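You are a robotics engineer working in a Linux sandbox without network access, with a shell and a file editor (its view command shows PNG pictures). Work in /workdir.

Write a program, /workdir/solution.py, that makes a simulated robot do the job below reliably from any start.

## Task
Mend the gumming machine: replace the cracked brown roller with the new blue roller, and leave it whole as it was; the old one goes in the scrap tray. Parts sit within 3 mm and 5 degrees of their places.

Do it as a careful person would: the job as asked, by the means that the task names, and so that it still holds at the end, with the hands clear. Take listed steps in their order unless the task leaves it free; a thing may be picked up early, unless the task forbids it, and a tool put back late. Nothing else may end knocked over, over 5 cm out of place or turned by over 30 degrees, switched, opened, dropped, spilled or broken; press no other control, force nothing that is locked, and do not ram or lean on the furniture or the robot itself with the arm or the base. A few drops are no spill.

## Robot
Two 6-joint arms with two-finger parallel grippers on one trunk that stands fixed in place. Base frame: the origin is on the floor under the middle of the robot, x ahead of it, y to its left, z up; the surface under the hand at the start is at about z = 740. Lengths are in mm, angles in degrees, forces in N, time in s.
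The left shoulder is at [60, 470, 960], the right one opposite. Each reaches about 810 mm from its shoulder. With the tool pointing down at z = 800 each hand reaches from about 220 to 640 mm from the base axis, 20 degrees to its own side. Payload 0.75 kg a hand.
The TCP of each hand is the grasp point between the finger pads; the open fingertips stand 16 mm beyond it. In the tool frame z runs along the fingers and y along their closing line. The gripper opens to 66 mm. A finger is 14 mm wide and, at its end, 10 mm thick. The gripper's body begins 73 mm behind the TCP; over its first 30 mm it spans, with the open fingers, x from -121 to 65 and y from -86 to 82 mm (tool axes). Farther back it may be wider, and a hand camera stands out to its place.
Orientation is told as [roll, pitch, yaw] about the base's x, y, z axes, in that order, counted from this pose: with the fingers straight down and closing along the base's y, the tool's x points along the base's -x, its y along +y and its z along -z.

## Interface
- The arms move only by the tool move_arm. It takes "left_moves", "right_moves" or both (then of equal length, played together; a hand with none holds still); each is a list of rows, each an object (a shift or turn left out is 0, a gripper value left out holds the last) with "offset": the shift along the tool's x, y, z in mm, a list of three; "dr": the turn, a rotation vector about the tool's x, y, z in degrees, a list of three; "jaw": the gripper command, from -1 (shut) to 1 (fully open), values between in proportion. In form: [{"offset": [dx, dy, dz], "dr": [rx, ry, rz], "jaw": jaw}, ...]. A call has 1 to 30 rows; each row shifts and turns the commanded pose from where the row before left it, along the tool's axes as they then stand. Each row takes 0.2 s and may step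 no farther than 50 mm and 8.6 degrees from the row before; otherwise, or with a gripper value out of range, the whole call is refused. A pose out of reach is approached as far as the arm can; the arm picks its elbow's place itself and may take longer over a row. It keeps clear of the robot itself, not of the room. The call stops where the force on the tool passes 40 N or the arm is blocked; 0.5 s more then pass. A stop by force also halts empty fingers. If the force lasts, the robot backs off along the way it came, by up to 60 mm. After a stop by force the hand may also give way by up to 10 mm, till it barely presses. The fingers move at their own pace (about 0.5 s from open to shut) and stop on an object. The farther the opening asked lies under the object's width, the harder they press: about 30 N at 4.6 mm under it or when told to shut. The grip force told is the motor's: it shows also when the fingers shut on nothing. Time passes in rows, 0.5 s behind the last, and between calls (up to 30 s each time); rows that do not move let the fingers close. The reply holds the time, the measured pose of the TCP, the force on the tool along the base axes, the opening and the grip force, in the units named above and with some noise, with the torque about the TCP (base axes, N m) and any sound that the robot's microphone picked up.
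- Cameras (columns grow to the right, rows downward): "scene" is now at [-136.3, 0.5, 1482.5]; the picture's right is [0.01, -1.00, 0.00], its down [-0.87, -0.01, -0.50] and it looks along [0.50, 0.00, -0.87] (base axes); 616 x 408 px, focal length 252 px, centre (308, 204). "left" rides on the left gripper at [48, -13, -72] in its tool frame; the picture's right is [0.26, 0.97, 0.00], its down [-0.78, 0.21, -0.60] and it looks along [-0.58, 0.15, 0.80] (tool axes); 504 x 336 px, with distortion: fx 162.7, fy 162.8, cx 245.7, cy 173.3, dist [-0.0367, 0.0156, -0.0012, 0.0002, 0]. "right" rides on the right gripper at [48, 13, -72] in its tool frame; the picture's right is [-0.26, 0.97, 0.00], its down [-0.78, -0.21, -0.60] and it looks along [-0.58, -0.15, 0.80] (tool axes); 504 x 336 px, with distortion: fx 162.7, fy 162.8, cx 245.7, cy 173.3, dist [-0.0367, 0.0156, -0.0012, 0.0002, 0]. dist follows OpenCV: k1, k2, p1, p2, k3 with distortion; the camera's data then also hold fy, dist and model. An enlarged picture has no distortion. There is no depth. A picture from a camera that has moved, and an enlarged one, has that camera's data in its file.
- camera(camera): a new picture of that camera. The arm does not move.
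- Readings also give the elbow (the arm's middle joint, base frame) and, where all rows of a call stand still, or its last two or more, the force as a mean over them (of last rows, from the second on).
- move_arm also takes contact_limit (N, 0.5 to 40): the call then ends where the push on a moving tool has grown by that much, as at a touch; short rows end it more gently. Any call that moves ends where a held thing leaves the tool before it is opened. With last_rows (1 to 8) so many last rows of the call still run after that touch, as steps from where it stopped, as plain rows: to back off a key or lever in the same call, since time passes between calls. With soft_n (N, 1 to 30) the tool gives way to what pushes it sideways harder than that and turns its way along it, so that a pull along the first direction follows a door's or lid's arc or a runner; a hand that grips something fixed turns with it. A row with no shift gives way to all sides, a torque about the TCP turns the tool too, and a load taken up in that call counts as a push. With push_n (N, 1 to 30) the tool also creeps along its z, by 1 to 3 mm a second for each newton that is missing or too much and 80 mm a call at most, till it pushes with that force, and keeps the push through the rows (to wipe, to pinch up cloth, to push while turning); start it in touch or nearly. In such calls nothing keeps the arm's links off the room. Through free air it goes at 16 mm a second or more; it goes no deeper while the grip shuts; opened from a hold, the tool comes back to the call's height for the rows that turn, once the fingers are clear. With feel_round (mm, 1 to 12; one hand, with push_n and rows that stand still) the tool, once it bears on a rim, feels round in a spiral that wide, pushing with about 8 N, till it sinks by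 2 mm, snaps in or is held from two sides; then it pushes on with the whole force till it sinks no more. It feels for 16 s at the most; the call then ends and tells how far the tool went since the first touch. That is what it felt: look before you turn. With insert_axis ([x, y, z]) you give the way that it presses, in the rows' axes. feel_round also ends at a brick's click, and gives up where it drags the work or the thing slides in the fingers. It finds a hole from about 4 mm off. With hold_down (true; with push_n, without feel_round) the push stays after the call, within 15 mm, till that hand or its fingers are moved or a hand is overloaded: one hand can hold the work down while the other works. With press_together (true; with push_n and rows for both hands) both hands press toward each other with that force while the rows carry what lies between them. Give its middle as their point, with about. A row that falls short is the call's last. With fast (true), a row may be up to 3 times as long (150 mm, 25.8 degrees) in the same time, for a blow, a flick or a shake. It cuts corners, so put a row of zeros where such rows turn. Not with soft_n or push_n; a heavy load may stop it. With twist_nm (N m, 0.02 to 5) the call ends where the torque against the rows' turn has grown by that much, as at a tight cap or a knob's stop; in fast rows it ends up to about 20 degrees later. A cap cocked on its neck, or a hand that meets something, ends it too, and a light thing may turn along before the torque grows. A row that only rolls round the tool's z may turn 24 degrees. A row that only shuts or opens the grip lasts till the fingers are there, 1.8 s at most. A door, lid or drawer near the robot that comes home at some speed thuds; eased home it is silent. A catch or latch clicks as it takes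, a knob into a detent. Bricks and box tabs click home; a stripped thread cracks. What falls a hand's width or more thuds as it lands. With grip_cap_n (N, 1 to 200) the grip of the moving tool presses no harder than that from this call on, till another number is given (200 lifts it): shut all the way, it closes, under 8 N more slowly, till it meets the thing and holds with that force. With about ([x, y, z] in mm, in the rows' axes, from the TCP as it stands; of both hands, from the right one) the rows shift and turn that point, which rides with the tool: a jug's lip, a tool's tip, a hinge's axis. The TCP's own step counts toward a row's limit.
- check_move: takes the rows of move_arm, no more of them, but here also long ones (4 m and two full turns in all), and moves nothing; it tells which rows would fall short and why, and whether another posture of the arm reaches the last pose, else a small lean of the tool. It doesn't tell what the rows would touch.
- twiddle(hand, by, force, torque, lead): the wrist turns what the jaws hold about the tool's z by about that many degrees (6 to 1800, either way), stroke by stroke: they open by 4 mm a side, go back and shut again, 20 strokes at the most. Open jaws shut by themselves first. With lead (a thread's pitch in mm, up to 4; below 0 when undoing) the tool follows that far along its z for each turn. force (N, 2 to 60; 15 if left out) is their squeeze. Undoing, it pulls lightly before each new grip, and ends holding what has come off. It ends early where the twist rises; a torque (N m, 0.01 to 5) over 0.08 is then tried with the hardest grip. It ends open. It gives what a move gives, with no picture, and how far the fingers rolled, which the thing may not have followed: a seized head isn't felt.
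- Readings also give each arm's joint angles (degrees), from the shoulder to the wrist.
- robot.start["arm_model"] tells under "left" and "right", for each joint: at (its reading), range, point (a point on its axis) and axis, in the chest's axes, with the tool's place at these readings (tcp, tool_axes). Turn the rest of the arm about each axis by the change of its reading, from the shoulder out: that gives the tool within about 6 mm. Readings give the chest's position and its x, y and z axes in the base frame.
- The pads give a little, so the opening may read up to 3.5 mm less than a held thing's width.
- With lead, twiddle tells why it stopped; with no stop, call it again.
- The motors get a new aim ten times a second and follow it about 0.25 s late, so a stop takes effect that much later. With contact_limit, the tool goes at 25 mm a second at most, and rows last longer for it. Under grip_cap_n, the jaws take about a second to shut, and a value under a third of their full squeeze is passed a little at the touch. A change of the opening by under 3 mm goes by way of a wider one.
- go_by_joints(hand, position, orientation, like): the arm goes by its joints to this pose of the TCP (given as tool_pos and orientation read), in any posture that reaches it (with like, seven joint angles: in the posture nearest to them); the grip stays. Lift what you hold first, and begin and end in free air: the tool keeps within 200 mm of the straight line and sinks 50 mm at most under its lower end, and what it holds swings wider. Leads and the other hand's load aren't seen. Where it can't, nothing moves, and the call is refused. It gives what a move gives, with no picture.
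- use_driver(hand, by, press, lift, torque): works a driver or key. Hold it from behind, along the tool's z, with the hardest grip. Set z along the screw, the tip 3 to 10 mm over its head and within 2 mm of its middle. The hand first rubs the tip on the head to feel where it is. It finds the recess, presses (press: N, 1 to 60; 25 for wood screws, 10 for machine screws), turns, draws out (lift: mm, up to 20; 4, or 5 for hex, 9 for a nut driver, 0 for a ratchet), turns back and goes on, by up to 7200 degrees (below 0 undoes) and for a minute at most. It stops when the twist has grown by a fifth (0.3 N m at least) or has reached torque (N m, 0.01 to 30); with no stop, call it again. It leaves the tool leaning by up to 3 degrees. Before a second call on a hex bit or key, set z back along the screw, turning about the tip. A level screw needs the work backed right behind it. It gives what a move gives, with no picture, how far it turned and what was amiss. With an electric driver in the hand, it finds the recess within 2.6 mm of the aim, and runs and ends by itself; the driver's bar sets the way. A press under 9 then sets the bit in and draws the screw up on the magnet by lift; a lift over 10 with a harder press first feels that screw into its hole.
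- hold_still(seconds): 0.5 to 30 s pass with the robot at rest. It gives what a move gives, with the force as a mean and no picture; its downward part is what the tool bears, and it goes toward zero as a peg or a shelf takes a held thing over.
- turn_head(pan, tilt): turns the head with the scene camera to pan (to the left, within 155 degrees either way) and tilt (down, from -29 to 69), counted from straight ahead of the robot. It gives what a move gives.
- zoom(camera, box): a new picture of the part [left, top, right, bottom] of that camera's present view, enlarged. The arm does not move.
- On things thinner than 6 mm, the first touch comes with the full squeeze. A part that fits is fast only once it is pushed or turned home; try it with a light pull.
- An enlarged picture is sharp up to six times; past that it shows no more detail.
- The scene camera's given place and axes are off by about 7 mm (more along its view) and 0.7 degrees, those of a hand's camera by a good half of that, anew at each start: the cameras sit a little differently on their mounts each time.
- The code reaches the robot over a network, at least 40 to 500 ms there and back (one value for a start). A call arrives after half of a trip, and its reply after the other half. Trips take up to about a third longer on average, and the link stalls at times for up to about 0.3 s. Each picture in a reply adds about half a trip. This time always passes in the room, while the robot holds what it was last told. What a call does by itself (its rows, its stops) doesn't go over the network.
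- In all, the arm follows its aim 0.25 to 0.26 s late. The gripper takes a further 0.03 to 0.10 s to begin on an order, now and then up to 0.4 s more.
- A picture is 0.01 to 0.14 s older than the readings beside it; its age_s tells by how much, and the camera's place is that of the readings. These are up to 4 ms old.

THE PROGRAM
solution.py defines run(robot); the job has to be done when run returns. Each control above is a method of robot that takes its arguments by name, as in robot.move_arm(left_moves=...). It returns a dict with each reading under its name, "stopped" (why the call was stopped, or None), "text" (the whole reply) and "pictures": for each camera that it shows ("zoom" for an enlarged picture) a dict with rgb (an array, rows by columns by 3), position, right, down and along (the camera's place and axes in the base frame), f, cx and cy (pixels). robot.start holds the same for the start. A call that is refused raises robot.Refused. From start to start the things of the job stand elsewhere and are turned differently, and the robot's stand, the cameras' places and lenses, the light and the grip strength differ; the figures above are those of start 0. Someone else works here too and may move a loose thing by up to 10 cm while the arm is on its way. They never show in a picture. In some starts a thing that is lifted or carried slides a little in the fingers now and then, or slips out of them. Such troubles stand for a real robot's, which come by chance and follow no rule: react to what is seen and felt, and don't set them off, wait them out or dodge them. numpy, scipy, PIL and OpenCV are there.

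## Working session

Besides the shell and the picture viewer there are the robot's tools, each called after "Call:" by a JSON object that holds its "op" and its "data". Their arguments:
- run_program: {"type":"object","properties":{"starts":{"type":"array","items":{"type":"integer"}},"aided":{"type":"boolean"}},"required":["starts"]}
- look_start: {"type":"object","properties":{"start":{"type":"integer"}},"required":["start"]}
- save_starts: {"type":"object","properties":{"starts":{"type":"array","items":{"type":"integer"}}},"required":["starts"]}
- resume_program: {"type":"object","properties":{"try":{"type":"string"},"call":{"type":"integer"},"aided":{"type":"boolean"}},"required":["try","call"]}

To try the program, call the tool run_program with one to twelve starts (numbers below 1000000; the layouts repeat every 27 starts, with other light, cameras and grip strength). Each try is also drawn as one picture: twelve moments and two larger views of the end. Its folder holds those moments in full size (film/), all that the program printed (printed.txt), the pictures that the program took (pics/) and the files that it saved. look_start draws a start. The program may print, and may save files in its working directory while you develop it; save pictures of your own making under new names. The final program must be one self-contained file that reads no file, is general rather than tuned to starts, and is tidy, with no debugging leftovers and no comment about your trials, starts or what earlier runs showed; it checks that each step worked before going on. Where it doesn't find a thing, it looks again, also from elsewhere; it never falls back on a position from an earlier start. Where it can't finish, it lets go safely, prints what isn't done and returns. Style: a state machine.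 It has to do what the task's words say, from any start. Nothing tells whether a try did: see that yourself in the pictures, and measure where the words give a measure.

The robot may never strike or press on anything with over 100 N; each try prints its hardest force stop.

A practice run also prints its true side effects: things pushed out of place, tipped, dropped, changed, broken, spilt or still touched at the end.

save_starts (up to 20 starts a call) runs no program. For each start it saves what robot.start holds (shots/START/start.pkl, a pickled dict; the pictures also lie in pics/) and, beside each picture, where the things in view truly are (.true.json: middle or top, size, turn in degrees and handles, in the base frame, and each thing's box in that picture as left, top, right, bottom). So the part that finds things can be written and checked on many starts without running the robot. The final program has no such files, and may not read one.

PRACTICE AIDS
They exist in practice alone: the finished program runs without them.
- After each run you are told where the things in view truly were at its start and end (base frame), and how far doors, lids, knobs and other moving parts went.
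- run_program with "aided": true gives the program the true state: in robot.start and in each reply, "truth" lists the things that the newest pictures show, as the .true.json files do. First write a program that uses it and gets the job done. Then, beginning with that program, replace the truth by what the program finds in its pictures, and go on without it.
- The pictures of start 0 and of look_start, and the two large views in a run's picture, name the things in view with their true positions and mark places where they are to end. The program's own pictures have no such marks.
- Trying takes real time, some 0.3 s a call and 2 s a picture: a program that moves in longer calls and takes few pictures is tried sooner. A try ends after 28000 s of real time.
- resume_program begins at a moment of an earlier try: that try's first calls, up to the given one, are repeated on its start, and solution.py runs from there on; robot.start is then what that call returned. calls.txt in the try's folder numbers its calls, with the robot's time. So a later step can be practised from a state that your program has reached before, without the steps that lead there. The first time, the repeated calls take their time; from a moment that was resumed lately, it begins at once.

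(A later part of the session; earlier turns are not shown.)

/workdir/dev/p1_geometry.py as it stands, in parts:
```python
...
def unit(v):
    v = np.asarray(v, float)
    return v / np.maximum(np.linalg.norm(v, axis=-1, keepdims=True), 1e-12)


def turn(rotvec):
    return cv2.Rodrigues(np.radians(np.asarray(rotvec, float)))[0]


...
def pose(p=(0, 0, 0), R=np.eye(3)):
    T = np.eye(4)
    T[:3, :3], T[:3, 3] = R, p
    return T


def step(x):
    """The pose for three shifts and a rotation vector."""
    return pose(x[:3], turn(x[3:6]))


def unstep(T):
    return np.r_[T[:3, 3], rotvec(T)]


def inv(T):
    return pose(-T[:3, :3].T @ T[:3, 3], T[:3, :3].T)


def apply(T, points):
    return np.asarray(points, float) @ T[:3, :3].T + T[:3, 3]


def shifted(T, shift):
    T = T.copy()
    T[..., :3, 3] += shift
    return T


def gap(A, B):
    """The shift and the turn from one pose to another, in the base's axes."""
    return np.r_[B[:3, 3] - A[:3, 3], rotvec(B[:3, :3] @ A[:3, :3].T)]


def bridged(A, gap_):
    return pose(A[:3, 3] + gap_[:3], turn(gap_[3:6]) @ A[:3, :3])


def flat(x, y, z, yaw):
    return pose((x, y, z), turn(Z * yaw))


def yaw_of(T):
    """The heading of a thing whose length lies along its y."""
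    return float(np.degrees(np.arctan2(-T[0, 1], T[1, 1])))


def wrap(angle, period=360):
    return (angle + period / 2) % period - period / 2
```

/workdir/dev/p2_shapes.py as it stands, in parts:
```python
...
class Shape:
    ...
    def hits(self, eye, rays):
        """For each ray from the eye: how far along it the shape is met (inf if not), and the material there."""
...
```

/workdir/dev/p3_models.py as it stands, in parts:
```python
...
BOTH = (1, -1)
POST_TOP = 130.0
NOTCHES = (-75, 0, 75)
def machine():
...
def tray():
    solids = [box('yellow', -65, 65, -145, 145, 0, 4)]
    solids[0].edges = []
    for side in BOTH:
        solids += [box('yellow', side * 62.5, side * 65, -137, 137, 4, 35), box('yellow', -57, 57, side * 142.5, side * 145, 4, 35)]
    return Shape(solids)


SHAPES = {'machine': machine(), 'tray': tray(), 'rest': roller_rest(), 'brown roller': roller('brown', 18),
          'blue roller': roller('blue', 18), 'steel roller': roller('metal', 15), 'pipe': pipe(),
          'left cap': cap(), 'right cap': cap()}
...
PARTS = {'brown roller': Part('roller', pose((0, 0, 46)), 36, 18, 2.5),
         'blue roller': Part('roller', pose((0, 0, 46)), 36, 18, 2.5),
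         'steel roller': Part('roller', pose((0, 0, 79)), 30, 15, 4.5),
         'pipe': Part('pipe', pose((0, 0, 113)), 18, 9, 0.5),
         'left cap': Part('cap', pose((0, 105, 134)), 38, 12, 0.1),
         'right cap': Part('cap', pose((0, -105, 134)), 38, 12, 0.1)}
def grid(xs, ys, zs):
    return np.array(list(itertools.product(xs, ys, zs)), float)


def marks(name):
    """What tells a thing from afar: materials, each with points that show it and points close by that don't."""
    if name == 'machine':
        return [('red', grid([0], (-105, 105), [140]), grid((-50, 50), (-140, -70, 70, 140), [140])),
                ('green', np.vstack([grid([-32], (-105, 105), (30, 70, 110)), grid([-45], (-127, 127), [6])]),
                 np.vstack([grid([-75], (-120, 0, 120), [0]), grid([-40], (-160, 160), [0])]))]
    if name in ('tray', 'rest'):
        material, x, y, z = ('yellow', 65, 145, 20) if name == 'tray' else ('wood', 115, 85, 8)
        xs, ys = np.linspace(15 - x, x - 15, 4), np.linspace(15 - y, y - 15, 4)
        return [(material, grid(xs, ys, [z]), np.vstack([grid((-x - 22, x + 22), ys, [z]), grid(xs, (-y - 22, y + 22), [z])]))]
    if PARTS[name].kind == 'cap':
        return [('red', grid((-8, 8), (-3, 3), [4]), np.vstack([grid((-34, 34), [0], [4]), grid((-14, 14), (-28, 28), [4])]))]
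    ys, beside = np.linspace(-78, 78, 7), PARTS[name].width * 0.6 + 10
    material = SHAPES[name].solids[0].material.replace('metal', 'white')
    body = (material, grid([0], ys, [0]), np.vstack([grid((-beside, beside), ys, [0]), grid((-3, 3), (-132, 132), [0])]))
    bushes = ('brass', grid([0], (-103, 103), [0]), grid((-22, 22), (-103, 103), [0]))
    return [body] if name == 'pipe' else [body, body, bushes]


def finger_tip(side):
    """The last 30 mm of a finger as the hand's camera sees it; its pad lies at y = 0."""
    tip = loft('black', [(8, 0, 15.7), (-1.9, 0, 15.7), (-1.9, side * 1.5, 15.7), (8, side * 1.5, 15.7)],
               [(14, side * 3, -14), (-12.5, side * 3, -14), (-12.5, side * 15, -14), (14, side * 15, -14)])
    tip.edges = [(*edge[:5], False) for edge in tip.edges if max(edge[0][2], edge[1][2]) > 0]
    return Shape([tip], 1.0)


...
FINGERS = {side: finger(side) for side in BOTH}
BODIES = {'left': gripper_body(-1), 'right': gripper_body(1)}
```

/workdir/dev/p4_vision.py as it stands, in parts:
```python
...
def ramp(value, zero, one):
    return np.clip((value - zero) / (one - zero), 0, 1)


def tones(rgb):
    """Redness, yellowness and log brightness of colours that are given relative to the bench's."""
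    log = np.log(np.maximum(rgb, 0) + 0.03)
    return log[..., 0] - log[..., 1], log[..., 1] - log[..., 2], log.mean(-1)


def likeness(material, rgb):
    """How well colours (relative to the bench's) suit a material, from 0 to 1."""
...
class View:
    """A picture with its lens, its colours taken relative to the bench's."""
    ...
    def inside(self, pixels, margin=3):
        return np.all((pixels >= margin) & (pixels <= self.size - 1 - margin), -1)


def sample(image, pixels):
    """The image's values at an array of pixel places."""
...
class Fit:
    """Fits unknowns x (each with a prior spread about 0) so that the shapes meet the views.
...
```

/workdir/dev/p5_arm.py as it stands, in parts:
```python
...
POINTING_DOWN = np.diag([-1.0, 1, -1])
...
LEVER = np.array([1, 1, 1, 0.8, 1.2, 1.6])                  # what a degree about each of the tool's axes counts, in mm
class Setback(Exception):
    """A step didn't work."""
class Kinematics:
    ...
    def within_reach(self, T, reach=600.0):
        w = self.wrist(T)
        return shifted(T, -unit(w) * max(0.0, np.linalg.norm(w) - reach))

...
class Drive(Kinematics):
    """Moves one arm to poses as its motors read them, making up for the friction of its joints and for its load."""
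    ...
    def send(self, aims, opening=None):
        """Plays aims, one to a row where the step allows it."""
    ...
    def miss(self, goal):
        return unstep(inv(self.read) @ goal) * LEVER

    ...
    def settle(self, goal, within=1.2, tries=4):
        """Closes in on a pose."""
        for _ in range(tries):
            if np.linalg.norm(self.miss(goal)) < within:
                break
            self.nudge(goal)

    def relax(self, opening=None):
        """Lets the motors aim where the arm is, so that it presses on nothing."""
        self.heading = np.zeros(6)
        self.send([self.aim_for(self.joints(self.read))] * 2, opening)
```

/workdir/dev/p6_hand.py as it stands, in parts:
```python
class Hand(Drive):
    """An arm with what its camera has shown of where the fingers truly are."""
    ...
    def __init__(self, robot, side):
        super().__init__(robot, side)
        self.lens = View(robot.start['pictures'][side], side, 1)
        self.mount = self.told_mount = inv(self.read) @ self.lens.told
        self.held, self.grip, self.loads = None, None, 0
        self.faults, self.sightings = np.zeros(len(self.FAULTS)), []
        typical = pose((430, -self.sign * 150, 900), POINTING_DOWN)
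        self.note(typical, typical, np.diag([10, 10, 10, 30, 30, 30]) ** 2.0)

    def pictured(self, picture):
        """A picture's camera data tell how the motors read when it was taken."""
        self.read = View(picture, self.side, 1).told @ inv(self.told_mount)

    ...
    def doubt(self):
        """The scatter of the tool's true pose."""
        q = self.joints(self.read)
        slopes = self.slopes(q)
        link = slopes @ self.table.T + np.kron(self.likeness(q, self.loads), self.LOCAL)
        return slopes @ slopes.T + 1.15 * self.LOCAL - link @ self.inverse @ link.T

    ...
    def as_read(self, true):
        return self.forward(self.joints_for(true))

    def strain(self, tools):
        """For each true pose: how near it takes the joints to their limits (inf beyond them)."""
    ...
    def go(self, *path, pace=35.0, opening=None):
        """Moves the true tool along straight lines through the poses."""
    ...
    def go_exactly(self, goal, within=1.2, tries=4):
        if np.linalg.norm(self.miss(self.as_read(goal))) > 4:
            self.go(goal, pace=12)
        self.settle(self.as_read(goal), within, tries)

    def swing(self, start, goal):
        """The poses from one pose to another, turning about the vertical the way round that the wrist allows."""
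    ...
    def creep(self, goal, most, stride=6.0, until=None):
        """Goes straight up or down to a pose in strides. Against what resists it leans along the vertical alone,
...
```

```bash
cd /workdir/dev; cat > p7_world.py <<'E'


# ---------------------------------------------------------------- what is where

BENCH = 740.0
CELL = 2.0
CELLS = grid(np.arange(140, 800, CELL), np.arange(-660, 620, CELL), [BENCH]).reshape(330, 640, 3)
WORK_AREA = grid((220, 740), (-560, 520), [BENCH])
FINGER_VIEW = np.array([(-120, 0, 0), (40, 0, 20), (0, 50, 0), (0, -50, 0)])


def cell_of(points):
    index = np.rint((points[..., :2] - CELLS[0, 0, :2]) / CELL).astype(int)
    return np.clip(index[..., 0], 0, CELLS.shape[0] - 1), np.clip(index[..., 1], 0, CELLS.shape[1] - 1)


def disc(radius):
    return cv2.getStructuringElement(cv2.MORPH_ELLIPSE, (2 * int(round(radius / CELL)) + 1,) * 2)


def upright(T):
    """A roller's pose without its roll."""
    across = unit(np.cross(T[:3, 1], Z))
    return pose(T[:3, 3], np.c_[across, T[:3, 1], np.cross(across, T[:3, 1])])


class World:
    """Keeps the poses of the things and brings them up to date from pictures."""

    def __init__(self, robot, hands):
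        self.robot, self.hands, self.poses = robot, hands, {}
        self.lens, self.scene_error, self.colour = None, np.eye(4), {}
        self.bench = self.clutter = None

    def turn_head(self, pan, tilt):
        self.robot.turn_head(pan=pan, tilt=tilt)
        self.lens = View(self.robot.camera(camera='scene')['pictures']['scene'], 'scene', 1)

    def camera(self, name):
        if name == 'scene':
            return self.lens.told @ self.scene_error
        return self.hands[name].tool @ self.hands[name].mount

    def corners(self, name):
        return apply(self.poses[name], SHAPES[name].corners)

    def seat(self, name):
        return self.poses['machine'] @ PARTS[name].seat

    def bodies(self, poses, tools):
        """The shapes and poses of everything known, the grippers included, and the poses of the cameras."""
        shapes, frames = {name: SHAPES[name] for name in poses}, dict(poses, scene=self.camera('scene'))
        for side, tool in tools.items():
            hand = self.hands[side]
            frames[side] = tool @ hand.mount
            for name, shape, shift in ((' +', FINGERS[1], 0.5), (' -', FINGERS[-1], -0.5), (' body', BODIES[side], 0)):
                shapes[side + name], frames[side + name] = shape, tool @ pose(Y * shift * hand.opening)
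        return shapes, frames

    def now(self):
        """The tools' poses; what they hold goes with them."""
        tools = {side: hand.tool for side, hand in self.hands.items()}
        for side, hand in self.hands.items():
            if hand.held:
                self.poses[hand.held] = tools[side] @ hand.grip
        return tools

    def bench_colour(self, camera, picture):
        """The bench's colour in a picture, from the spots where nothing known covers it."""
        view, eye = View(picture, camera, 1), self.camera(camera)
        pixels = np.stack(np.meshgrid(*[np.linspace(4, n - 5, 30) for n in view.size]), -1).reshape(-1, 2)
        rays = np.c_[(pixels - view.centre) / view.f, np.ones(len(pixels))] @ eye[:3, :3].T
        spots = eye[:3, 3] + rays * ((BENCH - eye[2, 3]) / np.minimum(rays[:, 2:], -1e-3))
        colours = sample(view.rgb, pixels)
        middle = self.poses['machine'][:3, 3] if 'machine' in self.poses else WORK_AREA.mean(0)
        bare = (np.abs(spots[:, 0] - middle[0]) < 150) & (np.abs(spots[:, 1] - middle[1] - 50) < 400)
        shapes, frames = self.bodies(self.poses, self.now())
        for name, shape in shapes.items():
            T = inv(frames[name])
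            bare &= shape.hits(apply(T, eye[:3, 3]), rays @ T[:3, :3].T)[0] == np.inf
        known = self.colour.get(camera)
        if known is not None:
            red, yellow, light = tones(colours / known)
            bare &= (np.hypot(red, yellow) < 0.3) & (light > -0.7)
        if bare.sum() < 12:
            return self.colour.get(camera, self.colour.get('scene', np.median(colours, 0)))
        colours = colours[bare]
        self.colour[camera] = np.median(colours[colours.mean(1) >= np.percentile(colours.mean(1), 35)], 0)
        return self.colour[camera]

    def snap(self, camera, points, margin=1.25):
        """A picture enlarged on some points."""
        lens = self.lens if camera == 'scene' else self.hands[camera].lens
        pixels = np.clip(lens.pixels(apply(inv(self.camera(camera)), points)), 0, lens.size)
        half = lens.size / 2 * np.clip(np.max(np.ptp(pixels, axis=0) * margin / lens.size), 1 / 6, 0.8)
        middle = np.clip((pixels.min(0) + pixels.max(0)) / 2, half, lens.size - half)
        reply = self.robot.zoom(camera=camera, box=[float(v) for v in (*(middle - half), *(middle + half))])
        picture = reply['pictures']['zoom']
        if camera != 'scene':
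            self.hands[camera].pictured(picture)
        return View(picture, camera, self.bench_colour(camera, picture))

    def fit(self, views, loose, hand=None, fixed=(), rough=True, slack=1.5, seed=0):
        """Fits the poses of loose things (each with its spreads), and the hand's, to the views."""
        tools = self.now()
        root = np.linalg.cholesky(hand.doubt() * slack ** 2 + np.diag([0.6] * 3 + [0.2] * 3) ** 2) if hand else None
        free = {name: np.flatnonzero(spread) for name, spread in loose.items()}
        spread = np.concatenate([np.ones(6 if hand else 0), *[np.asarray(loose[n], float)[free[n]] for n in loose]])

        def place(x):
            poses, moved = dict(self.poses), dict(tools)
            if hand:
                moved[hand.side], x = bridged(tools[hand.side], root @ x[:6]), x[6:]
                if hand.held:
                    poses[hand.held] = moved[hand.side] @ hand.grip
            for name, index in free.items():
                change = np.zeros(6)
                change[index], x = x[:len(index)], x[len(index):]
                poses[name] = poses[name] @ step(change)
            return self.bodies(poses, moved)[1]

        fit = Fit(views, self.bodies(self.poses, tools)[0], [*loose, *fixed], place, spread, rough, seed)
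        if hand:
            fit.tool = fit.frames[hand.side + ' body']
            fit.scatter = root @ np.linalg.inv(fit.information)[:6, :6] @ root.T
        return fit

    def look(self, hand, name=None, spreads=None, from_afar=False):
        """Measures where the hand truly is and, given spreads, where a part lies or how it sits in the hand.
        Returns how well the pictures bear out each thing that should show in them."""
        views = [self.snap(hand.side, apply(hand.tool, FINGER_VIEW))]
        if from_afar:
            views.append(self.snap('scene', np.vstack([self.corners('machine'), self.corners(name)]), 1.1))
        loose = {} if spreads is None else {name: np.array(spreads)}
        fixed = [n for n in self.poses if n not in loose and n != hand.held and (n not in PARTS or self.in_machine(n))]
        fits = []
        for seed, slack in enumerate((1, 1.8, 1, 3)):
            fits.append(self.fit(views, {n: s * slack for n, s in loose.items()}, hand, fixed, True, 1.5 * slack, seed))
            fit = max(fits, key=lambda f: f.score + sum(f.support[n] for n in loose))
            if fit.score > 0.55 and all(fit.support[n] > 0.5 for n in loose):
                break
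        support = {n: fit.support[n] for n in fit.fitted if fit.count[n] > 5}
        if fit.score > 0.35:
            hand.note(hand.read, fit.tool, fit.scatter)
            if loose and support.get(name, 0) > 0.3:
                self.poses[name] = fit.frames[name]
                if hand.held:
                    hand.grip = inv(fit.tool) @ fit.frames[name]
        return support

    def guesses(self, name, view, height, count=3):
        """The likeliest few poses of a thing that lies level with its origin so high over the bench."""
        to_camera = inv(self.camera(view.camera))
        spots, yaws = CELLS[35:290:3, 50:590:3].reshape(-1, 3) + Z * height, np.arange(-90, 90, 7.5)
        spots = spots[view.inside(view.pixels(apply(to_camera, spots)))]
        scores = np.zeros((len(spots), len(yaws)))
        for material, weight, shown, beside in marks(name):
            chance = cv2.GaussianBlur(likeness(material, view.rgb).astype(np.float32), (0, 0), 1.5)
            for i, yaw in enumerate(yaws):
                offsets = np.vstack([shown, beside]) @ (to_camera[:3, :3] @ turn(Z * yaw)).T
                pixels = view.pixels(apply(to_camera, spots)[:, None] + offsets)
                values = sample(chance, pixels)
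                scores[:, i] += weight * (values[:, :len(shown)].mean(1) - values[:, len(shown):].mean(1))
        for other, T in self.poses.items():
            if other != name and other in PARTS and name in PARTS and PARTS[other].kind == PARTS[name].kind:
                scores[np.linalg.norm(view.pixels(apply(to_camera, spots)) - view.pixels(apply(to_camera, T[:3, 3])), axis=1)
                       < 18 * view.f[0] / apply(to_camera, T[:3, 3])[2]] = 0
        found = []
        while len(found) < count and scores.size and scores.max() > 0.15:
            spot, yaw = np.unravel_index(np.argmax(scores), scores.shape)
            found.append(flat(*spots[spot], yaws[yaw]))
            scores[np.linalg.norm(spots - spots[spot], axis=1) < 45] = 0
        return found

    def find_machine(self):
        """Finds the machine with its parts in it. It stands level on the bench, which shows the scene camera's error."""
        names = ['machine', *(name for name in PARTS if name != 'blue roller')]
        seats = {name: PARTS[name].seat if name in PARTS else np.eye(4) for name in names}
        for guess in self.guesses('machine', self.snap('scene', WORK_AREA, 1), 0):
            view, eye = self.snap('scene', apply(guess, SHAPES['machine'].corners)), self.camera('scene')
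            for seed in range(3):
                fit = Fit([view], {name: SHAPES[name] for name in names}, names,
                          lambda x: dict({name: guess @ step(x) @ seats[name] for name in names}, scene=eye),
                          [8, 8, 8, 0.8, 0.8, 4], True, seed)
                if fit.score > 0.55:
                    seen = fit.frames['machine']
                    level = flat(seen[0, 3], seen[1, 3], BENCH, yaw_of(seen))
                    self.scene_error = inv(self.lens.told) @ level @ inv(seen) @ eye
                    self.poses.update({name: level @ seats[name] for name in names})
                    return True
        return False

    def confirm(self, name, guess, view, spreads, least=0.5):
        """Fits one thing to a view, starting from a guess. Keeps the result if the picture bears it out."""
        before = self.poses.get(name)
        self.poses[name] = guess
        for seed in range(2):
            fit = self.fit([view], {name: spreads}, seed=seed)
            if fit.support[name] > least:
                self.poses[name] = fit.frames[name]
                return True
        self.poses[name] = before
        if before is None:
            del self.poses[name]
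        return False

    def find(self, name, wide):
        """Looks for a loose thing all over a wide view, and at the likely places closely."""
        kind = PARTS[name].kind if name in PARTS else 'furniture'
        height = {'furniture': 0, 'roller': 22, 'pipe': 9, 'cap': 12}[kind]
        spreads = {'furniture': (6, 6, 0, 0, 0, 4), 'roller': (7, 9, 5, 5, 0, 5), 'pipe': (6, 9, 1, 1, 0, 4), 'cap': (4, 4, 0, 0, 0, 15)}[kind]
        for guess in self.guesses(name, wide, height):
            if self.confirm(name, guess, self.snap(wide.camera, apply(guess, SHAPES[name].corners), 1.4), spreads):
                return True
        return False

    def map_bench(self, wide):
        """Maps the bench's top, and what stands on it that is none of the things known."""
        smooth = cv2.GaussianBlur(wide.rgb, (0, 0), 1.0)
        red, yellow, light = tones(smooth)
        slope = np.linalg.norm(np.gradient(np.log(smooth + 0.03), axis=(0, 1)), axis=0).max(2)
        plain = (np.hypot(red, yellow) < 0.16) & (light > -0.6) & (light < 0.3) & (slope < 0.03)
        to_camera = inv(self.camera('scene'))
        covered = np.zeros(plain.shape, np.uint8)
        for name, T in self.poses.items():
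            for solid in SHAPES[name].solids:
                pixels = wide.pixels(apply(to_camera @ T, solid.corners))
                cv2.fillConvexPoly(covered, cv2.convexHull(np.rint(pixels).astype(np.int32)), 1)
        pixels = wide.pixels(apply(to_camera, CELLS))
        plain, covered = [((sample(m.astype(np.float32), pixels) > 0.5) & wide.inside(pixels)).astype(np.uint8) for m in (plain, covered)]
        labels = ndimage.label(cv2.morphologyEx(plain & ~covered, cv2.MORPH_OPEN, disc(4)))[0]
        by_machine = labels[cell_of(apply(self.poses['machine'], grid((-80, -70, 0, 160), np.arange(-170, 171, 10), [0])))]
        bare = np.isin(labels, by_machine[by_machine > 0]).astype(np.uint8)
        if not bare.any():
            raise Setback("the bench doesn't show")
        bench = cv2.fillConvexPoly(np.zeros_like(bare), cv2.convexHull(cv2.findNonZero(bare)), 1)
        self.bench = bench if self.bench is None else self.bench | bench
        strange = cv2.morphologyEx(1 - (bare | plain & self.bench | cv2.dilate(covered, disc(12))), cv2.MORPH_OPEN, disc(7))
        behind = CELLS[..., 0] > self.poses['machine'][0, 3] + 70
        tall = cv2.morphologyEx((1 - (bare | cv2.dilate(covered, disc(12)))) * behind, cv2.MORPH_OPEN, np.ones((80, 25), np.uint8))
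        self.clutter = np.maximum(30.0 * (strange & (self.bench | behind)), 270.0 * tall).astype(np.float32)

    def in_machine(self, name):
        """Whether a part lies in or on the machine."""
        if name not in self.poses:
            return False
        x, y, z = apply(inv(self.poses['machine']), self.poses[name][:3, 3])
        return abs(x) < 45 and abs(y) < 125 and z > 28

    def off_seat(self, name):
        """How far a part is from its place in the machine, in mm and in degrees."""
        T = inv(self.seat(name)) @ self.poses[name]
        axes = (1,) if PARTS[name].kind == 'roller' else (0, 1)
        angle = max(np.degrees(np.arccos(min(abs(T[i, i]), 1))) for i in axes)
        return np.linalg.norm(T[:3, 3]), angle if PARTS[name].kind == 'roller' or T[2, 2] > 0 else 180.0

    def in_tray(self, name):
        ends = apply(inv(self.poses['tray']) @ self.poses[name], [Y * 115, Y * -115])
        return bool(np.all(np.abs(ends) < (62, 142, 32)))
E
python - <<'E'
s=open('/workdir/dev/p3_models.py').read()
s=s.replace("materials, each with points that","materials, each with its weight, points that").replace("show it and points close by that don't","show it and points beside that don't")
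s=s.replace("[('red', grid([0], (-105","[('red', 0.5, grid([0], (-105").replace("('green', np.vstack([grid([-32]","('green', 0.5, np.vstack([grid([-32]")
s=s.replace("[(material, grid(xs, ys, [z])","[(material, 1, grid(xs, ys, [z])").replace("[('red', grid((-8, 8)","[('red', 1, grid((-8, 8)")
s=s.replace("body = (material, grid([0]","body = (material, 0.7, grid([0]").replace("bushes = ('brass', grid","bushes = ('brass', 0.3, grid").replace("[body, body, bushes]","[body, bushes]")
open('/workdir/dev/p3_models.py','w').write(s)
E
cat > p8_plan.py <<'E'


# ---------------------------------------------------------------- choosing hands, grips and places

CRUISE = BENCH + 190        # the tool's height when it goes across
MARGINS = (2, 4, 8, 12, 16)
Move = namedtuple('Move', 'cost name hand grip taken place')


def cruising(tools):
    return shifted(tools, Z * np.maximum(CRUISE - tools[..., 2, 3:], 0))


def grip_on(lean, slide, dip):
    """The tool's pose on a part: closing along the part's x, leaning along its y, the fingertips so far past its middle."""
    R = turn(X * lean) @ turn(Z * 90) @ POINTING_DOWN
    return pose((0, slide - (R @ (3, 0, 8))[1], -dip - min((R @ (x, 0, 15.7))[2] for x in (-2, 8))), R)


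def turns_about(rolls):
    """Poses turned end for end and rolled, each with its cost."""
    return [(pose(R=turn(Y * roll) @ turn(Z * flip)), 0.05 * abs(roll)) for roll in rolls for flip in (0, 180)]


def grips_for(name):
    """The grips on a part and the turns that leave it the same, each with their costs."""
    part, leans = PARTS[name], (-8, 0, 8, 16, 23, 30, 37)
    if part.kind == 'cap':
        grips = [(T @ grip_on(lean, 0, 0), 0.04 * abs(lean - 8)) for lean in leans for T, _ in turns_about([0])]
        return grips, [(np.eye(4), 0.0)]
    grips = [(grip_on(lean, slide, dip), 0.04 * abs(lean - 8) + (slide / 30) ** 2 * (part.weight + 0.5) + 0.25 * (16 - dip))
             for lean in leans for slide in (0, -12, 12, -25, 25, -40, 40) for dip in ((6.5,) if part.kind == 'pipe' else (16, 11))]
    turns = turns_about((0, -12, 12, -24, 24))
    if part.kind == 'pipe':
        return [(T @ grip, cost + 2 * extra) for grip, cost in grips for T, extra in turns], [(np.eye(4), 0.0)]
    return grips, turns


def open_width(name):
    return min(PARTS[name].width + 20, 66)


def gripper_points(sign, shut, opened):
    """Points on the fingertips, on the rest of the fingers and on the gripper's body."""
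    def fingers(z, x0, x1, inner, outer):
        return grid((x0, x1), np.outer(BOTH, (shut / 2 + inner, opened / 2 + outer)).ravel(), [z])
    tips = np.vstack([fingers(15.7, -2, 8, 0, 5), fingers(2, -7, 11, 0, 10)])
    shanks = np.vstack([fingers(-14, -13, 14, 3, 15), fingers(-34, -17, 18, 6, 26), fingers(-54, -22, 22, 9, 39)])
    body = np.vstack([grid((-28, -9, 9, 28), np.linspace(-86, 86, 11), [-73]), grid((-28, 28), (-86, 0, 86), [-102]),
                      grid(np.linspace(-121, -45, 6), (-24, -8, 8, 24), [-80]), grid([-121], (-24, 24), [-135]),
                      grid((42, 66), (sign * 13 - 11, sign * 13 + 11), (-68, -90)), grid((-35, 35), (-35, 35), (-150, -220))])
    return tips, shanks, body


class Planner:
    """Finds ways to move one part among the other things, which are mapped as heights over the bench."""

    def __init__(self, world, name, poses):
        self.world, self.name, self.source = world, name, poses[name]
        self.heights = world.clutter.copy()
        for other, T in poses.items():
            if other != name:
                corners = apply(T, SHAPES[other].corners)
                area = tuple(slice(a, b + 1) for a, b in zip(cell_of(corners.min(0)), cell_of(corners.max(0))))
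                eye = T[:3, 3] + Z * 1e6
                reach = SHAPES[other].hits(apply(inv(T), eye), (CELLS[area].reshape(-1, 3) - eye) @ T[:3, :3])[0]
                self.heights[area] = np.maximum(self.heights[area], ((1 - reach) * (eye[2] - BENCH)).reshape(self.heights[area].shape))
        self.widened = np.stack([cv2.dilate(self.heights, disc(margin)) for margin in MARGINS], -1)
        (self.grips, self.grip_costs), (self.turns, self.turn_costs) = [map(np.array, zip(*pairs)) for pairs in grips_for(name)]

    def clearance(self, points):
        return np.minimum(points[..., 2:] - BENCH - self.widened[cell_of(points)], MARGINS).max(-1)

    def crowding(self, hand, tools):
        """For each pose: how near the gripper comes to other things (inf if too near). Fingertips may graze the bench."""
        cost = np.zeros(len(tools))
        groups = gripper_points(hand.sign, PARTS[self.name].width, open_width(self.name))
        for points, raised, least, ample in zip(groups, (4, 0, 0), (3.5, 3.5, 6), (10, 12, 16)):
            alive = np.isfinite(cost)
            placed = np.einsum('nij,pj->npi', tools[alive, :3, :3], points) + tools[alive, None, :3, 3] + Z * raised
            room = self.clearance(placed).min(1)
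            cost[alive] += np.where(room < least, np.inf, 5 * ramp(room, ample, least) ** 2)
        return cost

    def costs(self, hand, poses, grips):
        """The cost of each pose of the part, turn of it and grip on it."""
        tools = poses[:, None, None] @ self.turns[:, None] @ grips
        cost = self.turn_costs[:, None] + np.maximum(hand.strain(tools), 0.5 * hand.strain(cruising(tools)))
        cost[np.isfinite(cost)] += self.crowding(hand, tools[np.isfinite(cost)])
        return cost

    def moves(self, source, places):
        """For each place, the best way to bring the part there from a pose."""
        best = [Move(np.inf, *[None] * 5)] * len(places)
        for hand in self.world.hands.values():
            taking = self.costs(hand, source[None], self.grips)[0] + self.grip_costs
            good = [j for j in np.argsort(taking.min(0))[:600 // len(self.turns) // 3] if np.isfinite(taking[:, j]).any()]
            if good:
                for k, cost in enumerate(self.costs(hand, places, self.grips[good]) + taking.min(0)[good]):
                    turned, j = np.unravel_index(np.argmin(cost), cost.shape)
                    if cost[turned, j] < best[k].cost:
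                        best[k] = Move(cost[turned, j], self.name, hand, self.grips[good[j]],
                                       self.turns[np.argmin(taking[:, good[j]])], places[k] @ self.turns[turned])
        return best

    def spots(self):
        """Places to lay the part down for a while, and their costs."""
        part, world = PARTS[self.name], self.world
        half = SHAPES[self.name].corners.max(0)
        outline = grid((-half[0], half[0]), np.linspace(-half[1], half[1], 3 + int(half[1] // 10)), [0])
        space = ndimage.distance_transform_edt((world.bench > 0) & (self.heights == 0)) * CELL
        middles = apply(world.poses['machine'], grid(np.arange(-210, 40, 10), np.arange(-340, 341, 15), [part.foot]))
        poses, costs = [], []
        for yaw in np.arange(-90, 90, 10) if part.kind != 'cap' else np.arange(-90, 90, 30):
            margin = space[cell_of(middles[:, None] + outline @ turn(Z * yaw).T)].min(1)
            cost = 5 * ramp(margin, 36, 6) ** 2 + 0.01 * abs(yaw) + 0.004 * np.abs(middles[:, 1] - world.poses['machine'][1, 3])
            poses += [flat(*middle, yaw) for middle in middles[margin > 6]]
            costs += list(cost[margin > 6] + 6 * (part.kind == 'roller'))
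        if part.kind == 'roller' and 'rest' in world.poses:
            for x in NOTCHES:
                T = world.poses['rest'] @ pose((x, 0, 3 + 1.5 * part.foot))
                if self.widened[cell_of(apply(T, grid((-10, 10), np.linspace(-115, 115, 24), [0])))].max() < 23:
                    poses, costs = [*poses, T], [*costs, 0.0]
        order = np.argsort(costs)
        order = order[np.unique(np.rint(np.linspace(0, 1, 250) ** 2 * (len(order) - 1)).astype(int))] if len(order) else order
        return np.array(poses).reshape(-1, 4, 4)[order], np.array(costs)[order]

    def straight_to(self, place):
        move = self.moves(self.source, place[None])[0]
        return move if move.hand else None

    def parking(self, goal):
        """The best move to a spot from which the part can later be brought to its goal."""
        spots, costs = self.spots()
        moves = self.moves(self.source, spots)
        costs = costs + [move.cost for move in moves]
        onward = np.flatnonzero(np.isfinite(costs))
        costs[onward] += [0.5 * move.cost for move in self.moves(goal, spots[onward])]
        return moves[np.argmin(costs)]._replace(cost=costs.min()) if np.isfinite(costs).any() else None

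    def with_grip(self, hand, places, costs=0.0):
        """The best of some places for the part as the hand now holds it, turned as suits the hand, or None."""
        cost = self.costs(hand, places, inv(hand.grip)[None])[..., 0] + np.reshape(costs, (-1, 1))
        if not np.isfinite(cost).any():
            return None
        place, turned = np.unravel_index(np.argmin(cost), cost.shape)
        return places[place] @ self.turns[turned]
E
cat > p9_job.py <<'E'


# ---------------------------------------------------------------- the job

ORDER = ('brown roller', 'blue roller', 'steel roller', 'pipe', 'left cap', 'right cap')
LOOSE_SPREADS = {'roller': (3, 3, 3, 3, 0, 2), 'pipe': (3, 3, 0.5, 0.3, 0, 2), 'cap': (3, 3, 0.5, 0, 0, 6)}
HELD_SPREADS = {'roller': (0.3, 2, 1.5, 2.5, 0, 0.3), 'pipe': (0.3, 2, 1.5, 2.5, 1, 0.3), 'cap': (0.4, 1.5, 1.5, 3, 0.7, 0.7)}
SEATED_SPREADS = {'roller': (0, 2, 3, 1, 0, 0), 'pipe': (0, 1, 3, 1, 0, 0), 'cap': (0.5, 1.5, 2.5, 2, 2, 2)}


class Job:
    """A state machine: each state is a method that does one step, checks it and returns the next state."""

    def __init__(self, robot):
        self.robot = robot
        self.hands = {side: Hand(robot, side) for side in ('left', 'right')}
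        self.world = World(robot, self.hands)
        self.move, self.setbacks, self.tries, self.unchecked = None, 0, 0, set()

    def run(self):
        state = self.prepare
        while state:
            try:
                state = state()
            except (Setback, self.robot.Refused) as trouble:
                print(f'{state.__name__}: {trouble}')
                self.setbacks += 1
                state = None if state == self.give_up else self.recover if self.setbacks < 20 else self.give_up

    # ------------------------------------------------------------ helpers

    def withdraw(self, hand):
        """Takes a hand up and out of the scene camera's way."""
        home = pose((240, -hand.sign * 470, 1060), POINTING_DOWN)
        if np.linalg.norm(hand.tool[:3, 3] - home[:3, 3]) > 40:
            above = cruising(hand.tool)
            hand.go(above, *hand.swing(above, home), pace=45)

    def goal(self, name):
        if name == 'brown roller':
            return self.world.poses['tray'] @ pose(Z * (4 + PARTS[name].foot))
        return self.world.seat(name)

    def done(self, name):
        if name not in self.world.poses:
            return False
        if name == 'brown roller':
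            return 'tray' in self.world.poses and self.world.in_tray(name)
        distance, angle = self.world.off_seat(name)
        return distance < 2.3 and angle < 3.5

    def holding(self, hand):
        return hand.held is not None and abs(hand.opening + 1 - PARTS[hand.held].width) < 4.5

    def check_hold(self):
        if not self.holding(self.move.hand):
            raise Setback(f'the {self.move.name} is no longer between the fingers')

    def above_place(self, height):
        return shifted(self.move.place @ inv(self.move.hand.grip), Z * height)

    def entry_height(self):
        """How far over its seat a part hangs just clear of the posts."""
        part = PARTS[self.move.name]
        return POST_TOP + 3 + {'roller': 8, 'pipe': 9, 'cap': 12}[part.kind] - part.seat[2, 3]

    def look_at_load(self, from_afar):
        name = self.move.name
        self.check_hold()
        support = self.world.look(self.move.hand, name, HELD_SPREADS[PARTS[name].kind], from_afar)
        self.world.now()
        return support

    # ------------------------------------------------------------ states

    def prepare(self):
        for hand in self.hands.values():
            self.withdraw(hand)
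        for pan, tilt in ((0, 50), (-12, 44), (12, 56)):
            self.world.turn_head(pan, tilt)
            if 'machine' in self.world.poses or self.world.find_machine():
                return self.calibrate
        print("The gumming machine isn't to be seen.")
        return self.give_up

    def calibrate(self):
        """Each hand's camera looks at its own fingers, for its place on the hand, and at the machine, for the arm's errors."""
        world = self.world
        for hand in self.hands.values():
            for aside, height in ((190, 250), (150, 230), (230, 220)):
                if hand.calibrated:
                    break
                goal = world.poses['machine'] @ pose((-40, -hand.sign * aside, height), turn(Z * 90 * hand.sign) @ POINTING_DOWN)
                hand.go(*hand.swing(hand.tool, hand.within_reach(goal, 570)), opening=66)
                view = world.snap(hand.side, apply(hand.tool, grid((-14, 14), (-45, 45), (-10, 20))))
                tips = {side: finger_tip(side) for side in BOTH}
                fit = Fit([view], {str(s): tips[s] for s in BOTH}, [str(s) for s in BOTH],
                          lambda x: {hand.side: step(x) @ hand.told_mount, **{str(s): pose(Y * s * hand.opening / 2) for s in BOTH}},
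                          [4, 4, 4, 0.2, 0.2, 0.2])
                if fit.score > 0.4:
                    hand.mount = fit.frames[hand.side]
                    hand.calibrated = world.look(hand).get('machine', 0) > 0.45
            self.withdraw(hand)
            if not hand.calibrated:
                raise Setback(f"the {hand.side} camera doesn't make out its fingers and the machine")
        return self.survey

    def survey(self):
        """With the hands out of the way: are the things where they were left? If not, where?"""
        world = self.world
        for hand in self.hands.values():
            self.withdraw(hand)
        if self.unchecked:
            close = world.snap('scene', world.corners('machine'))
            for name in self.unchecked:
                if not world.confirm(name, world.poses[name], close, SEATED_SPREADS[PARTS[name].kind], 0.4):
                    del world.poses[name]
            self.unchecked = set()
        wide = world.snap('scene', WORK_AREA, 1)
        for name in ('tray', 'blue roller', 'rest', *PARTS):
            if not world.in_machine(name) and not (name in world.poses and world.confirm(name, world.poses[name], wide, (2, 2, 0, 0, 0, 1.5), 0.4)):
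                world.find(name, wide)
        world.map_bench(wide)
        missing = [name for name in ('tray', *PARTS) if name not in world.poses]
        if missing:
            raise Setback('not found: ' + ', '.join(missing))
        return self.choose

    def choose(self):
        """The next part that isn't where it belongs goes there, once those that lie over it are laid aside."""
        world = self.world
        name = next((name for name in ORDER if not self.done(name)), None)
        if name is None:
            print('The machine is whole again with the blue roller in it, and the brown one is in the scrap tray.')
            return None
        over = [other for other in ORDER if world.in_machine(other) and PARTS[other].seat[2, 3] > PARTS[name].seat[2, 3]]
        if over and (name != 'brown roller' or world.in_machine(name)):
            self.move = self.plan_clearing(over)
        else:
            planner = Planner(world, name, world.poses)
            self.move = planner.straight_to(self.goal(name)) or planner.parking(self.goal(name))
        if self.move is None:
            raise Setback(f'no way is free to go on with the {name}')
        return self.reach

    def plan_clearing(self, names):
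        """Shares out the room among the parts that must come out, the biggest first. Returns the move of the topmost."""
        world, laid, move = self.world, {}, None
        for i, name in enumerate(names):
            poses = {n: T for n, T in {**world.poses, **laid}.items() if n not in names[i + 1:]}
            poses.update({name: world.poses[name]})
            move = Planner(world, name, poses).parking(world.seat(name))
            if move is None:
                return None
            laid[name] = move.place
        return move

    def reach(self):
        """Brings the open hand over the part, looking on the way."""
        name, hand, world = self.move.name, self.move.hand, self.world
        hold, planned = self.move.taken @ self.move.grip, world.poses[name]
        hand.go(*hand.swing(hand.tool, cruising(shifted(planned @ hold, Z * 60))), opening=66)
        spreads = None if world.in_machine(name) else np.array(LOOSE_SPREADS[PARTS[name].kind])
        for height in (70, 30, 28):
            before = inv(hand.tool) @ world.poses[name]
            hand.go_exactly(shifted(world.poses[name] @ hold, Z * height), 3, 2)
            before = inv(hand.tool) @ world.poses[name]
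            support = world.look(hand, name, spreads)
            if support.get(name, 0) < 0.3:
                raise Setback(f"the {name} isn't where it was")
            if height < 50 and np.linalg.norm(unstep(inv(before) @ inv(hand.tool) @ world.poses[name]) * LEVER) < 2.5:
                break
        return self.grasp

    def grasp(self):
        name, hand = self.move.name, self.move.hand
        tool = self.world.poses[name] @ self.move.taken @ self.move.grip
        hand.send([hand.aim], open_width(name))
        hand.go(shifted(tool, Z * 5), pace=10)
        hand.settle(hand.as_read(shifted(tool, Z * 5)), 1.5, 3)
        hand.creep(tool, 3, 5)
        hand.send([hand.aim] * 2, 0)
        held = inv(hand.tool) @ self.world.poses[name] @ self.move.taken
        planned = inv(self.move.grip)
        hand.held, hand.grip = name, pose(held[:3, 3] * (1, 0, 1) + planned[:3, 3] * Y, planned[:3, :3])
        hand.loads += 1
        if not self.holding(hand):
            raise Setback(f'the fingers missed the {name}')
        hand.lift = PARTS[name].weight
        return self.lift

    def lift(self):
        name, hand, world = self.move.name, self.move.hand, self.world
        world.now()
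        height = 12
        if world.in_machine(name):
            height = max(world.seat(name)[2, 3] + self.entry_height() - world.poses[name][2, 3], 0) + 3
        free = hand.creep(shifted(hand.tool, Z * height), 18)
        hand.lift = PARTS[name].weight
        if not free:
            raise Setback(f"the {name} doesn't come free")
        hand.go(cruising(shifted(hand.tool, Z * 10)), pace=20)
        self.check_hold()
        return self.carry

    def carry(self):
        name, hand, world = self.move.name, self.move.hand, self.world
        seating = np.linalg.norm(self.move.place[:3, 3] - world.seat(name)[:3, 3]) < 1
        above = self.above_place(self.entry_height() + 25 if seating else 55)
        hand.go(*hand.swing(hand.tool, cruising(above)), above, pace=28)
        support = self.look_at_load(seating)
        self.tries = 0
        return self.align if seating else self.lay

    def lay(self):
        """Sets the part down by feel."""
        hand = self.move.hand
        hand.go(self.above_place(10), pace=12)
        hand.settle(hand.as_read(self.above_place(10)), 2, 3)
        if hand.creep(self.above_place(-15), PARTS[self.move.name].weight + 1.5, 3):
            raise Setback(f'nothing bears the {self.move.name}')
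        return self.release

    def align(self):
        """Hangs the part just over the slots."""
        name, hand = self.move.name, self.move.hand
        half = 10 if PARTS[name].kind == 'cap' else 105
        ends = np.array([Y * half, Y * -half])
        allowed = {'roller': (2.2, 2, 3), 'pipe': (1.1, 1, 2.5), 'cap': (1, 1.4, 2.5)}[PARTS[name].kind]
        for _ in range(5):
            hand.go_exactly(self.above_place(self.entry_height()), 0.9, 6)
            self.look_at_load(True)
            misses = apply(inv(shifted(self.move.place, Z * self.entry_height())) @ self.world.poses[name], ends) - ends
            if np.all(np.abs(misses) < allowed):
                break
        return self.insert

    def insert(self):
        name, hand = self.move.name, self.move.hand
        part, entry = PARTS[name], self.entry_height()
        entered = hand.creep(self.above_place(entry - 8), part.weight + 2.5, 3)
        if entered and part.kind == 'cap':
            entered = hand.creep(self.above_place(-12), 22, 3, 'snap')
        elif entered:
            entered = hand.creep(self.above_place(7), part.weight + 6)
            if entered and part.kind == 'roller':
                hand.lift = part.weight
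                self.centre()
            entered = entered and not hand.creep(self.above_place(-8), part.weight + 3, 3)
        if entered:
            self.unchecked.add(name)
            return self.release
        self.tries += 1
        if self.tries > 5:
            raise Setback(f"the {name} doesn't go in")
        hand.lift = part.weight
        hand.creep(self.above_place(entry + 3), 15)
        hand.lift = part.weight
        self.look_at_load(True)
        return self.align

    def centre(self):
        """Evens out a roller's end play just over its seat."""
        hand = self.move.hand
        for _ in range(3):
            self.look_at_load(True)
            if abs((inv(self.move.place) @ self.world.poses[self.move.name])[1, 3]) < 0.9:
                break
            hand.settle(hand.as_read(self.above_place(7)), 0.9, 4)

    def release(self):
        name, hand, world = self.move.name, self.move.hand, self.world
        world.now()
        hand.lift = 0.0
        hand.relax()
        hand.send([hand.aim], open_width(name))
        hand.held = None
        hand.loads += 1
        if name not in self.unchecked:
            world.poses[name] = flat(*world.poses[name][:2, 3], self.move.place[2, 3], yaw_of(world.poses[name]))
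        elif PARTS[name].kind == 'roller':
            world.poses[name] = shifted(world.seat(name), Y * (world.poses[name][1, 3] - world.seat(name)[1, 3]))
        else:
            world.poses[name] = world.seat(name)
        hand.go(shifted(hand.tool, Z * 35), pace=10)
        return self.survey

    def recover(self):
        for hand in self.hands.values():
            if hand.held:
                return self.give_up
        return self.survey if all(hand.calibrated for hand in self.hands.values()) else self.prepare

    def give_up(self):
        print('Not done: ' + ', '.join(name for name in ORDER if not self.done(name)))
        return None


def run(robot):
    Job(robot).run()
E
sed -i 's/        self.held, self.grip, self.loads = None, None, 0/        self.held, self.grip, self.loads, self.calibrated = None, None, 0, False/' p6_hand.py
cat > devlog.py <<'E'


import pickle, time, traceback, os
np.set_printoptions(precision=1, suppress=True, linewidth=220)
_L = open('log.txt', 'w'); _S = dict(n=0, truth={}, draws=0, t=0, log=[], views=[])
def note(*a): print(_S['n'], *a, file=_L, flush=True)
_print = print
class Logged:
    def __init__(s, robot): s.r, s.start, s.Refused = robot, robot.start, robot.Refused
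    def __getattr__(s, name):
        def call(**kw):
            r = getattr(s.r, name)(**kw); _S['n'] += 1
            _S['log'].append((name, kw, {k: v for k, v in r.items() if k not in ('pictures', 'text')}))
            if r.get('truth'): _S['truth'] = r['truth']
            if r.get('stopped'): note('STOP', r['stopped'])
            if r.get('heard'): note('HEARD', r['heard'])
            return r
        return call
def save_fit(fit, tag):
    n = 0; ids = []
    for v in fit.views:
        im = np.clip(v.rgb * [200, 185, 165], 0, 255).astype(np.uint8).copy()
        for e in getattr(fit, 'sets', []):
            if e.view is v:
                for i, (p, r) in enumerate(zip(e.pixel, e.run)):
                    good = fit.quality[n + i] > .12 and abs(fit.miss[n + i]) < 1.5
                    c = (0, 255, 0) if good else (0, 120, 255) if e.hidden[i] else (255, 0, 255)
                    a, b = (p - .25 * r) * 16, (p + .25 * r) * 16
                    cv2.line(im, tuple(a.astype(int)), tuple(b.astype(int)), c, 1, cv2.LINE_AA, 4)
                n += len(e.pixel)
        cv2.putText(im, tag, (4, 16), 0, .5, (255, 255, 0), 1)
        cv2.imwrite('fit%03d.jpg' % _S['draws'], im[..., ::-1]); ids.append(_S['draws']); _S['draws'] += 1
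    return ids
TRUE = {'blue roller': 'new blue roller', 'brown roller': 'cracked brown roller', 'steel roller': 'steel roller', 'pipe': 'gum pipe', 'left cap': 'keeper cap', 'right cap': 'keeper cap', 'tray': 'scrap tray', 'rest': 'roller rest'}
def vs_truth(name, T, M):
    ts = [t for t in _S['truth'] if t['name'] == TRUE.get(name)]
    if not ts or 'M' not in _S: return ''
    p = apply(inv(M), T[:3, 3]) + _S['M']
    t = min(ts, key=lambda t: np.linalg.norm(t['centre'] - p))
    return 'err%s' % np.r_[p - t['centre'], wrap(yaw_of(T) - yaw_of(M) - 90 - t['yaw'], 180)]
_fit_init = Fit.__init__
def _init(self, *a, **k):
    t = time.process_time(); _fit_init(self, *a, **k)
    ids = save_fit(self, '%d %s %s' % (_S['n'], _S.get('state'), self.fitted[0]))
    n = self.fitted[0]
    note('  fit', ids, n, 'sc %.2f' % self.score, ' '.join('%s%.2f/%d' % (k[:3], v, self.count[k]) for k, v in self.support.items() if self.count[k] > 3), 'x', self.x,
         vs_truth(n, self.frames[n], self.frames['machine']) if 'machine' in self.frames else '', '%.1fs' % (time.process_time() - t))
Fit.__init__ = _init
_nudge = Drive.nudge
def nudge(self, goal, share=0.7, gain=0.2):
    _nudge(self, goal, share, gain); J = _S['job']; M = inv(J.world.poses['machine'])
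    T = M @ (self.tool @ self.grip if self.held else self.tool)
    note('   ', 'creep' if gain == 0 else 'nudge', T[:3, 3], 'miss', gap(goal, self.read), 'F', self.force, 'lift %.1f' % self.lift, 'op', self.opening)
Drive.nudge = nudge
def _wrap(name):
    f = getattr(Job, name)
    def g(self):
        _S['state'] = name; m = self.move
        note(name.upper(), (m.name, m.hand.side) if m and name not in ('survey', 'choose') else ''); t = time.process_time()
        try: r = f(self)
        except Setback as e: note('SETBACK', e); raise
        W = self.world; M = inv(W.poses['machine']) if 'machine' in W.poses else None
        if name == 'choose' and r and self.move:
            m = self.move; d = lambda T: np.r_[(M @ T)[:3, 3], yaw_of(T), np.degrees(np.arcsin((M @ T)[:2, 2]))]
            note(' move', m.name, m.hand.side, 'cost %.1f' % m.cost, 'take', d(W.poses[m.name] @ m.taken @ m.grip), 'put', d(m.place @ m.grip), '%.1fs' % (time.process_time() - t))
        if name == 'survey':
            for n, T in W.poses.items():
                if n != 'machine': note('  pose', n, (M @ T)[:3, 3], '%.1f' % yaw_of(T), vs_truth(n, T, W.poses['machine']))
            _S.setdefault('maps', []).append((dict(W.poses), W.bench.copy(), W.clutter.astype(np.uint16)))
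        if name in _S.get('stop', ()): return None
        return r
    g.__name__ = name; setattr(Job, name, g)
for _n in [n for n in 'prepare calibrate survey search choose reach grasp lift carry lay align insert release recover set_aside give_up'.split() if hasattr(Job, n)]: _wrap(_n)
def run(robot):
    for t in robot.start.get('truth', []):
        if t['name'] == 'steel roller': _S['M'] = np.array(t['centre']) - [0, 0, 79]
    J = _S['job'] = Job(Logged(robot))
    try: J.run()
    except Exception: note(traceback.format_exc()); print(traceback.format_exc()[-600:])
    finally:
        pickle.dump(dict(log=_S['log'], maps=_S.get('maps', [])[:1], faults={s: h.faults for s, h in J.hands.items()}), open('log.pkl', 'wb'))
        print('calls', _S['n'], 'cpu %.0f' % time.process_time())
E
cat > mk.sh <<'E'
#!/bin/sh
cd /workdir/dev; cat p1_geometry.py p2_shapes.py p3_models.py p4_vision.py p5_arm.py p6_hand.py p7_world.py p8_plan.py p9_job.py "$@" > ../solution.py; cd /tmp; python -c "exec(open('/workdir/solution.py').read())"
E
echo "_S['stop']=('choose',)" > stop_choose.py; ./mk.sh devlog.py stop_choose.py; python -m pyflakes ../solution.py 2>&1 | head
```

```text
python3.13: No module named pyflakes
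```

Call:
{"op": "run_program", "data": {"starts": [2], "aided": true}}

```text
start 2: the program ran to its end; ended at 35 s after 18 calls; force stops 0; side effects: none; picture: runs/013_start2/film.png
truly, at the start (base frame, mm): new blue roller middle [388.0, 254.0, 770.0], turned -106.0 degrees; steel roller middle [452.0, -55.0, 819.0], turned -90.0 degrees; gum pipe middle [452.0, -55.0, 853.0], turned -90.0 degrees; keeper cap middle [452.0, 50.0, 874.0], turned -90.0 degrees; keeper cap middle [452.0, -160.0, 874.0], turned -90.0 degrees; cracked brown roller middle [452.0, -55.0, 786.0], turned -90.0 degrees; scrap top [426.0, -293.0, 744.0], turned -91.0 degrees; roller rest middle [460.0, 233.0, 750.0], turned -106.0 degrees; scrap tray middle [426.0, -293.0, 757.0], turned -91.0 degrees; leaflet middle [747.0, 54.0, 873.0], turned -86.0 degrees
truly, at the end (base frame, mm): new blue roller middle [388.0, 254.0, 770.0], turned -106.0 degrees; steel roller middle [452.0, -55.0, 819.0], turned -90.0 degrees; gum pipe middle [452.0, -55.0, 853.0], turned -90.0 degrees; keeper cap middle [452.0, 50.0, 874.0], turned -90.0 degrees; keeper cap middle [452.0, -160.0, 874.0], turned -90.0 degrees; cracked brown roller middle [452.0, -55.0, 786.0], turned -90.0 degrees; scrap top [426.0, -293.0, 744.0], turned -91.0 degrees; test plate middle [377.0, -533.0, 749.0], turned -90.0 degrees; scrap tray middle [426.0, -293.0, 757.0], turned -91.0 degrees; head clamp bar middle [502.0, -533.0, 746.0], turned -90.0 degrees; tail clamp bar middle [557.0, -555.0, 747.0], turned -90.0 degrees
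calls 18 cpu 14
```

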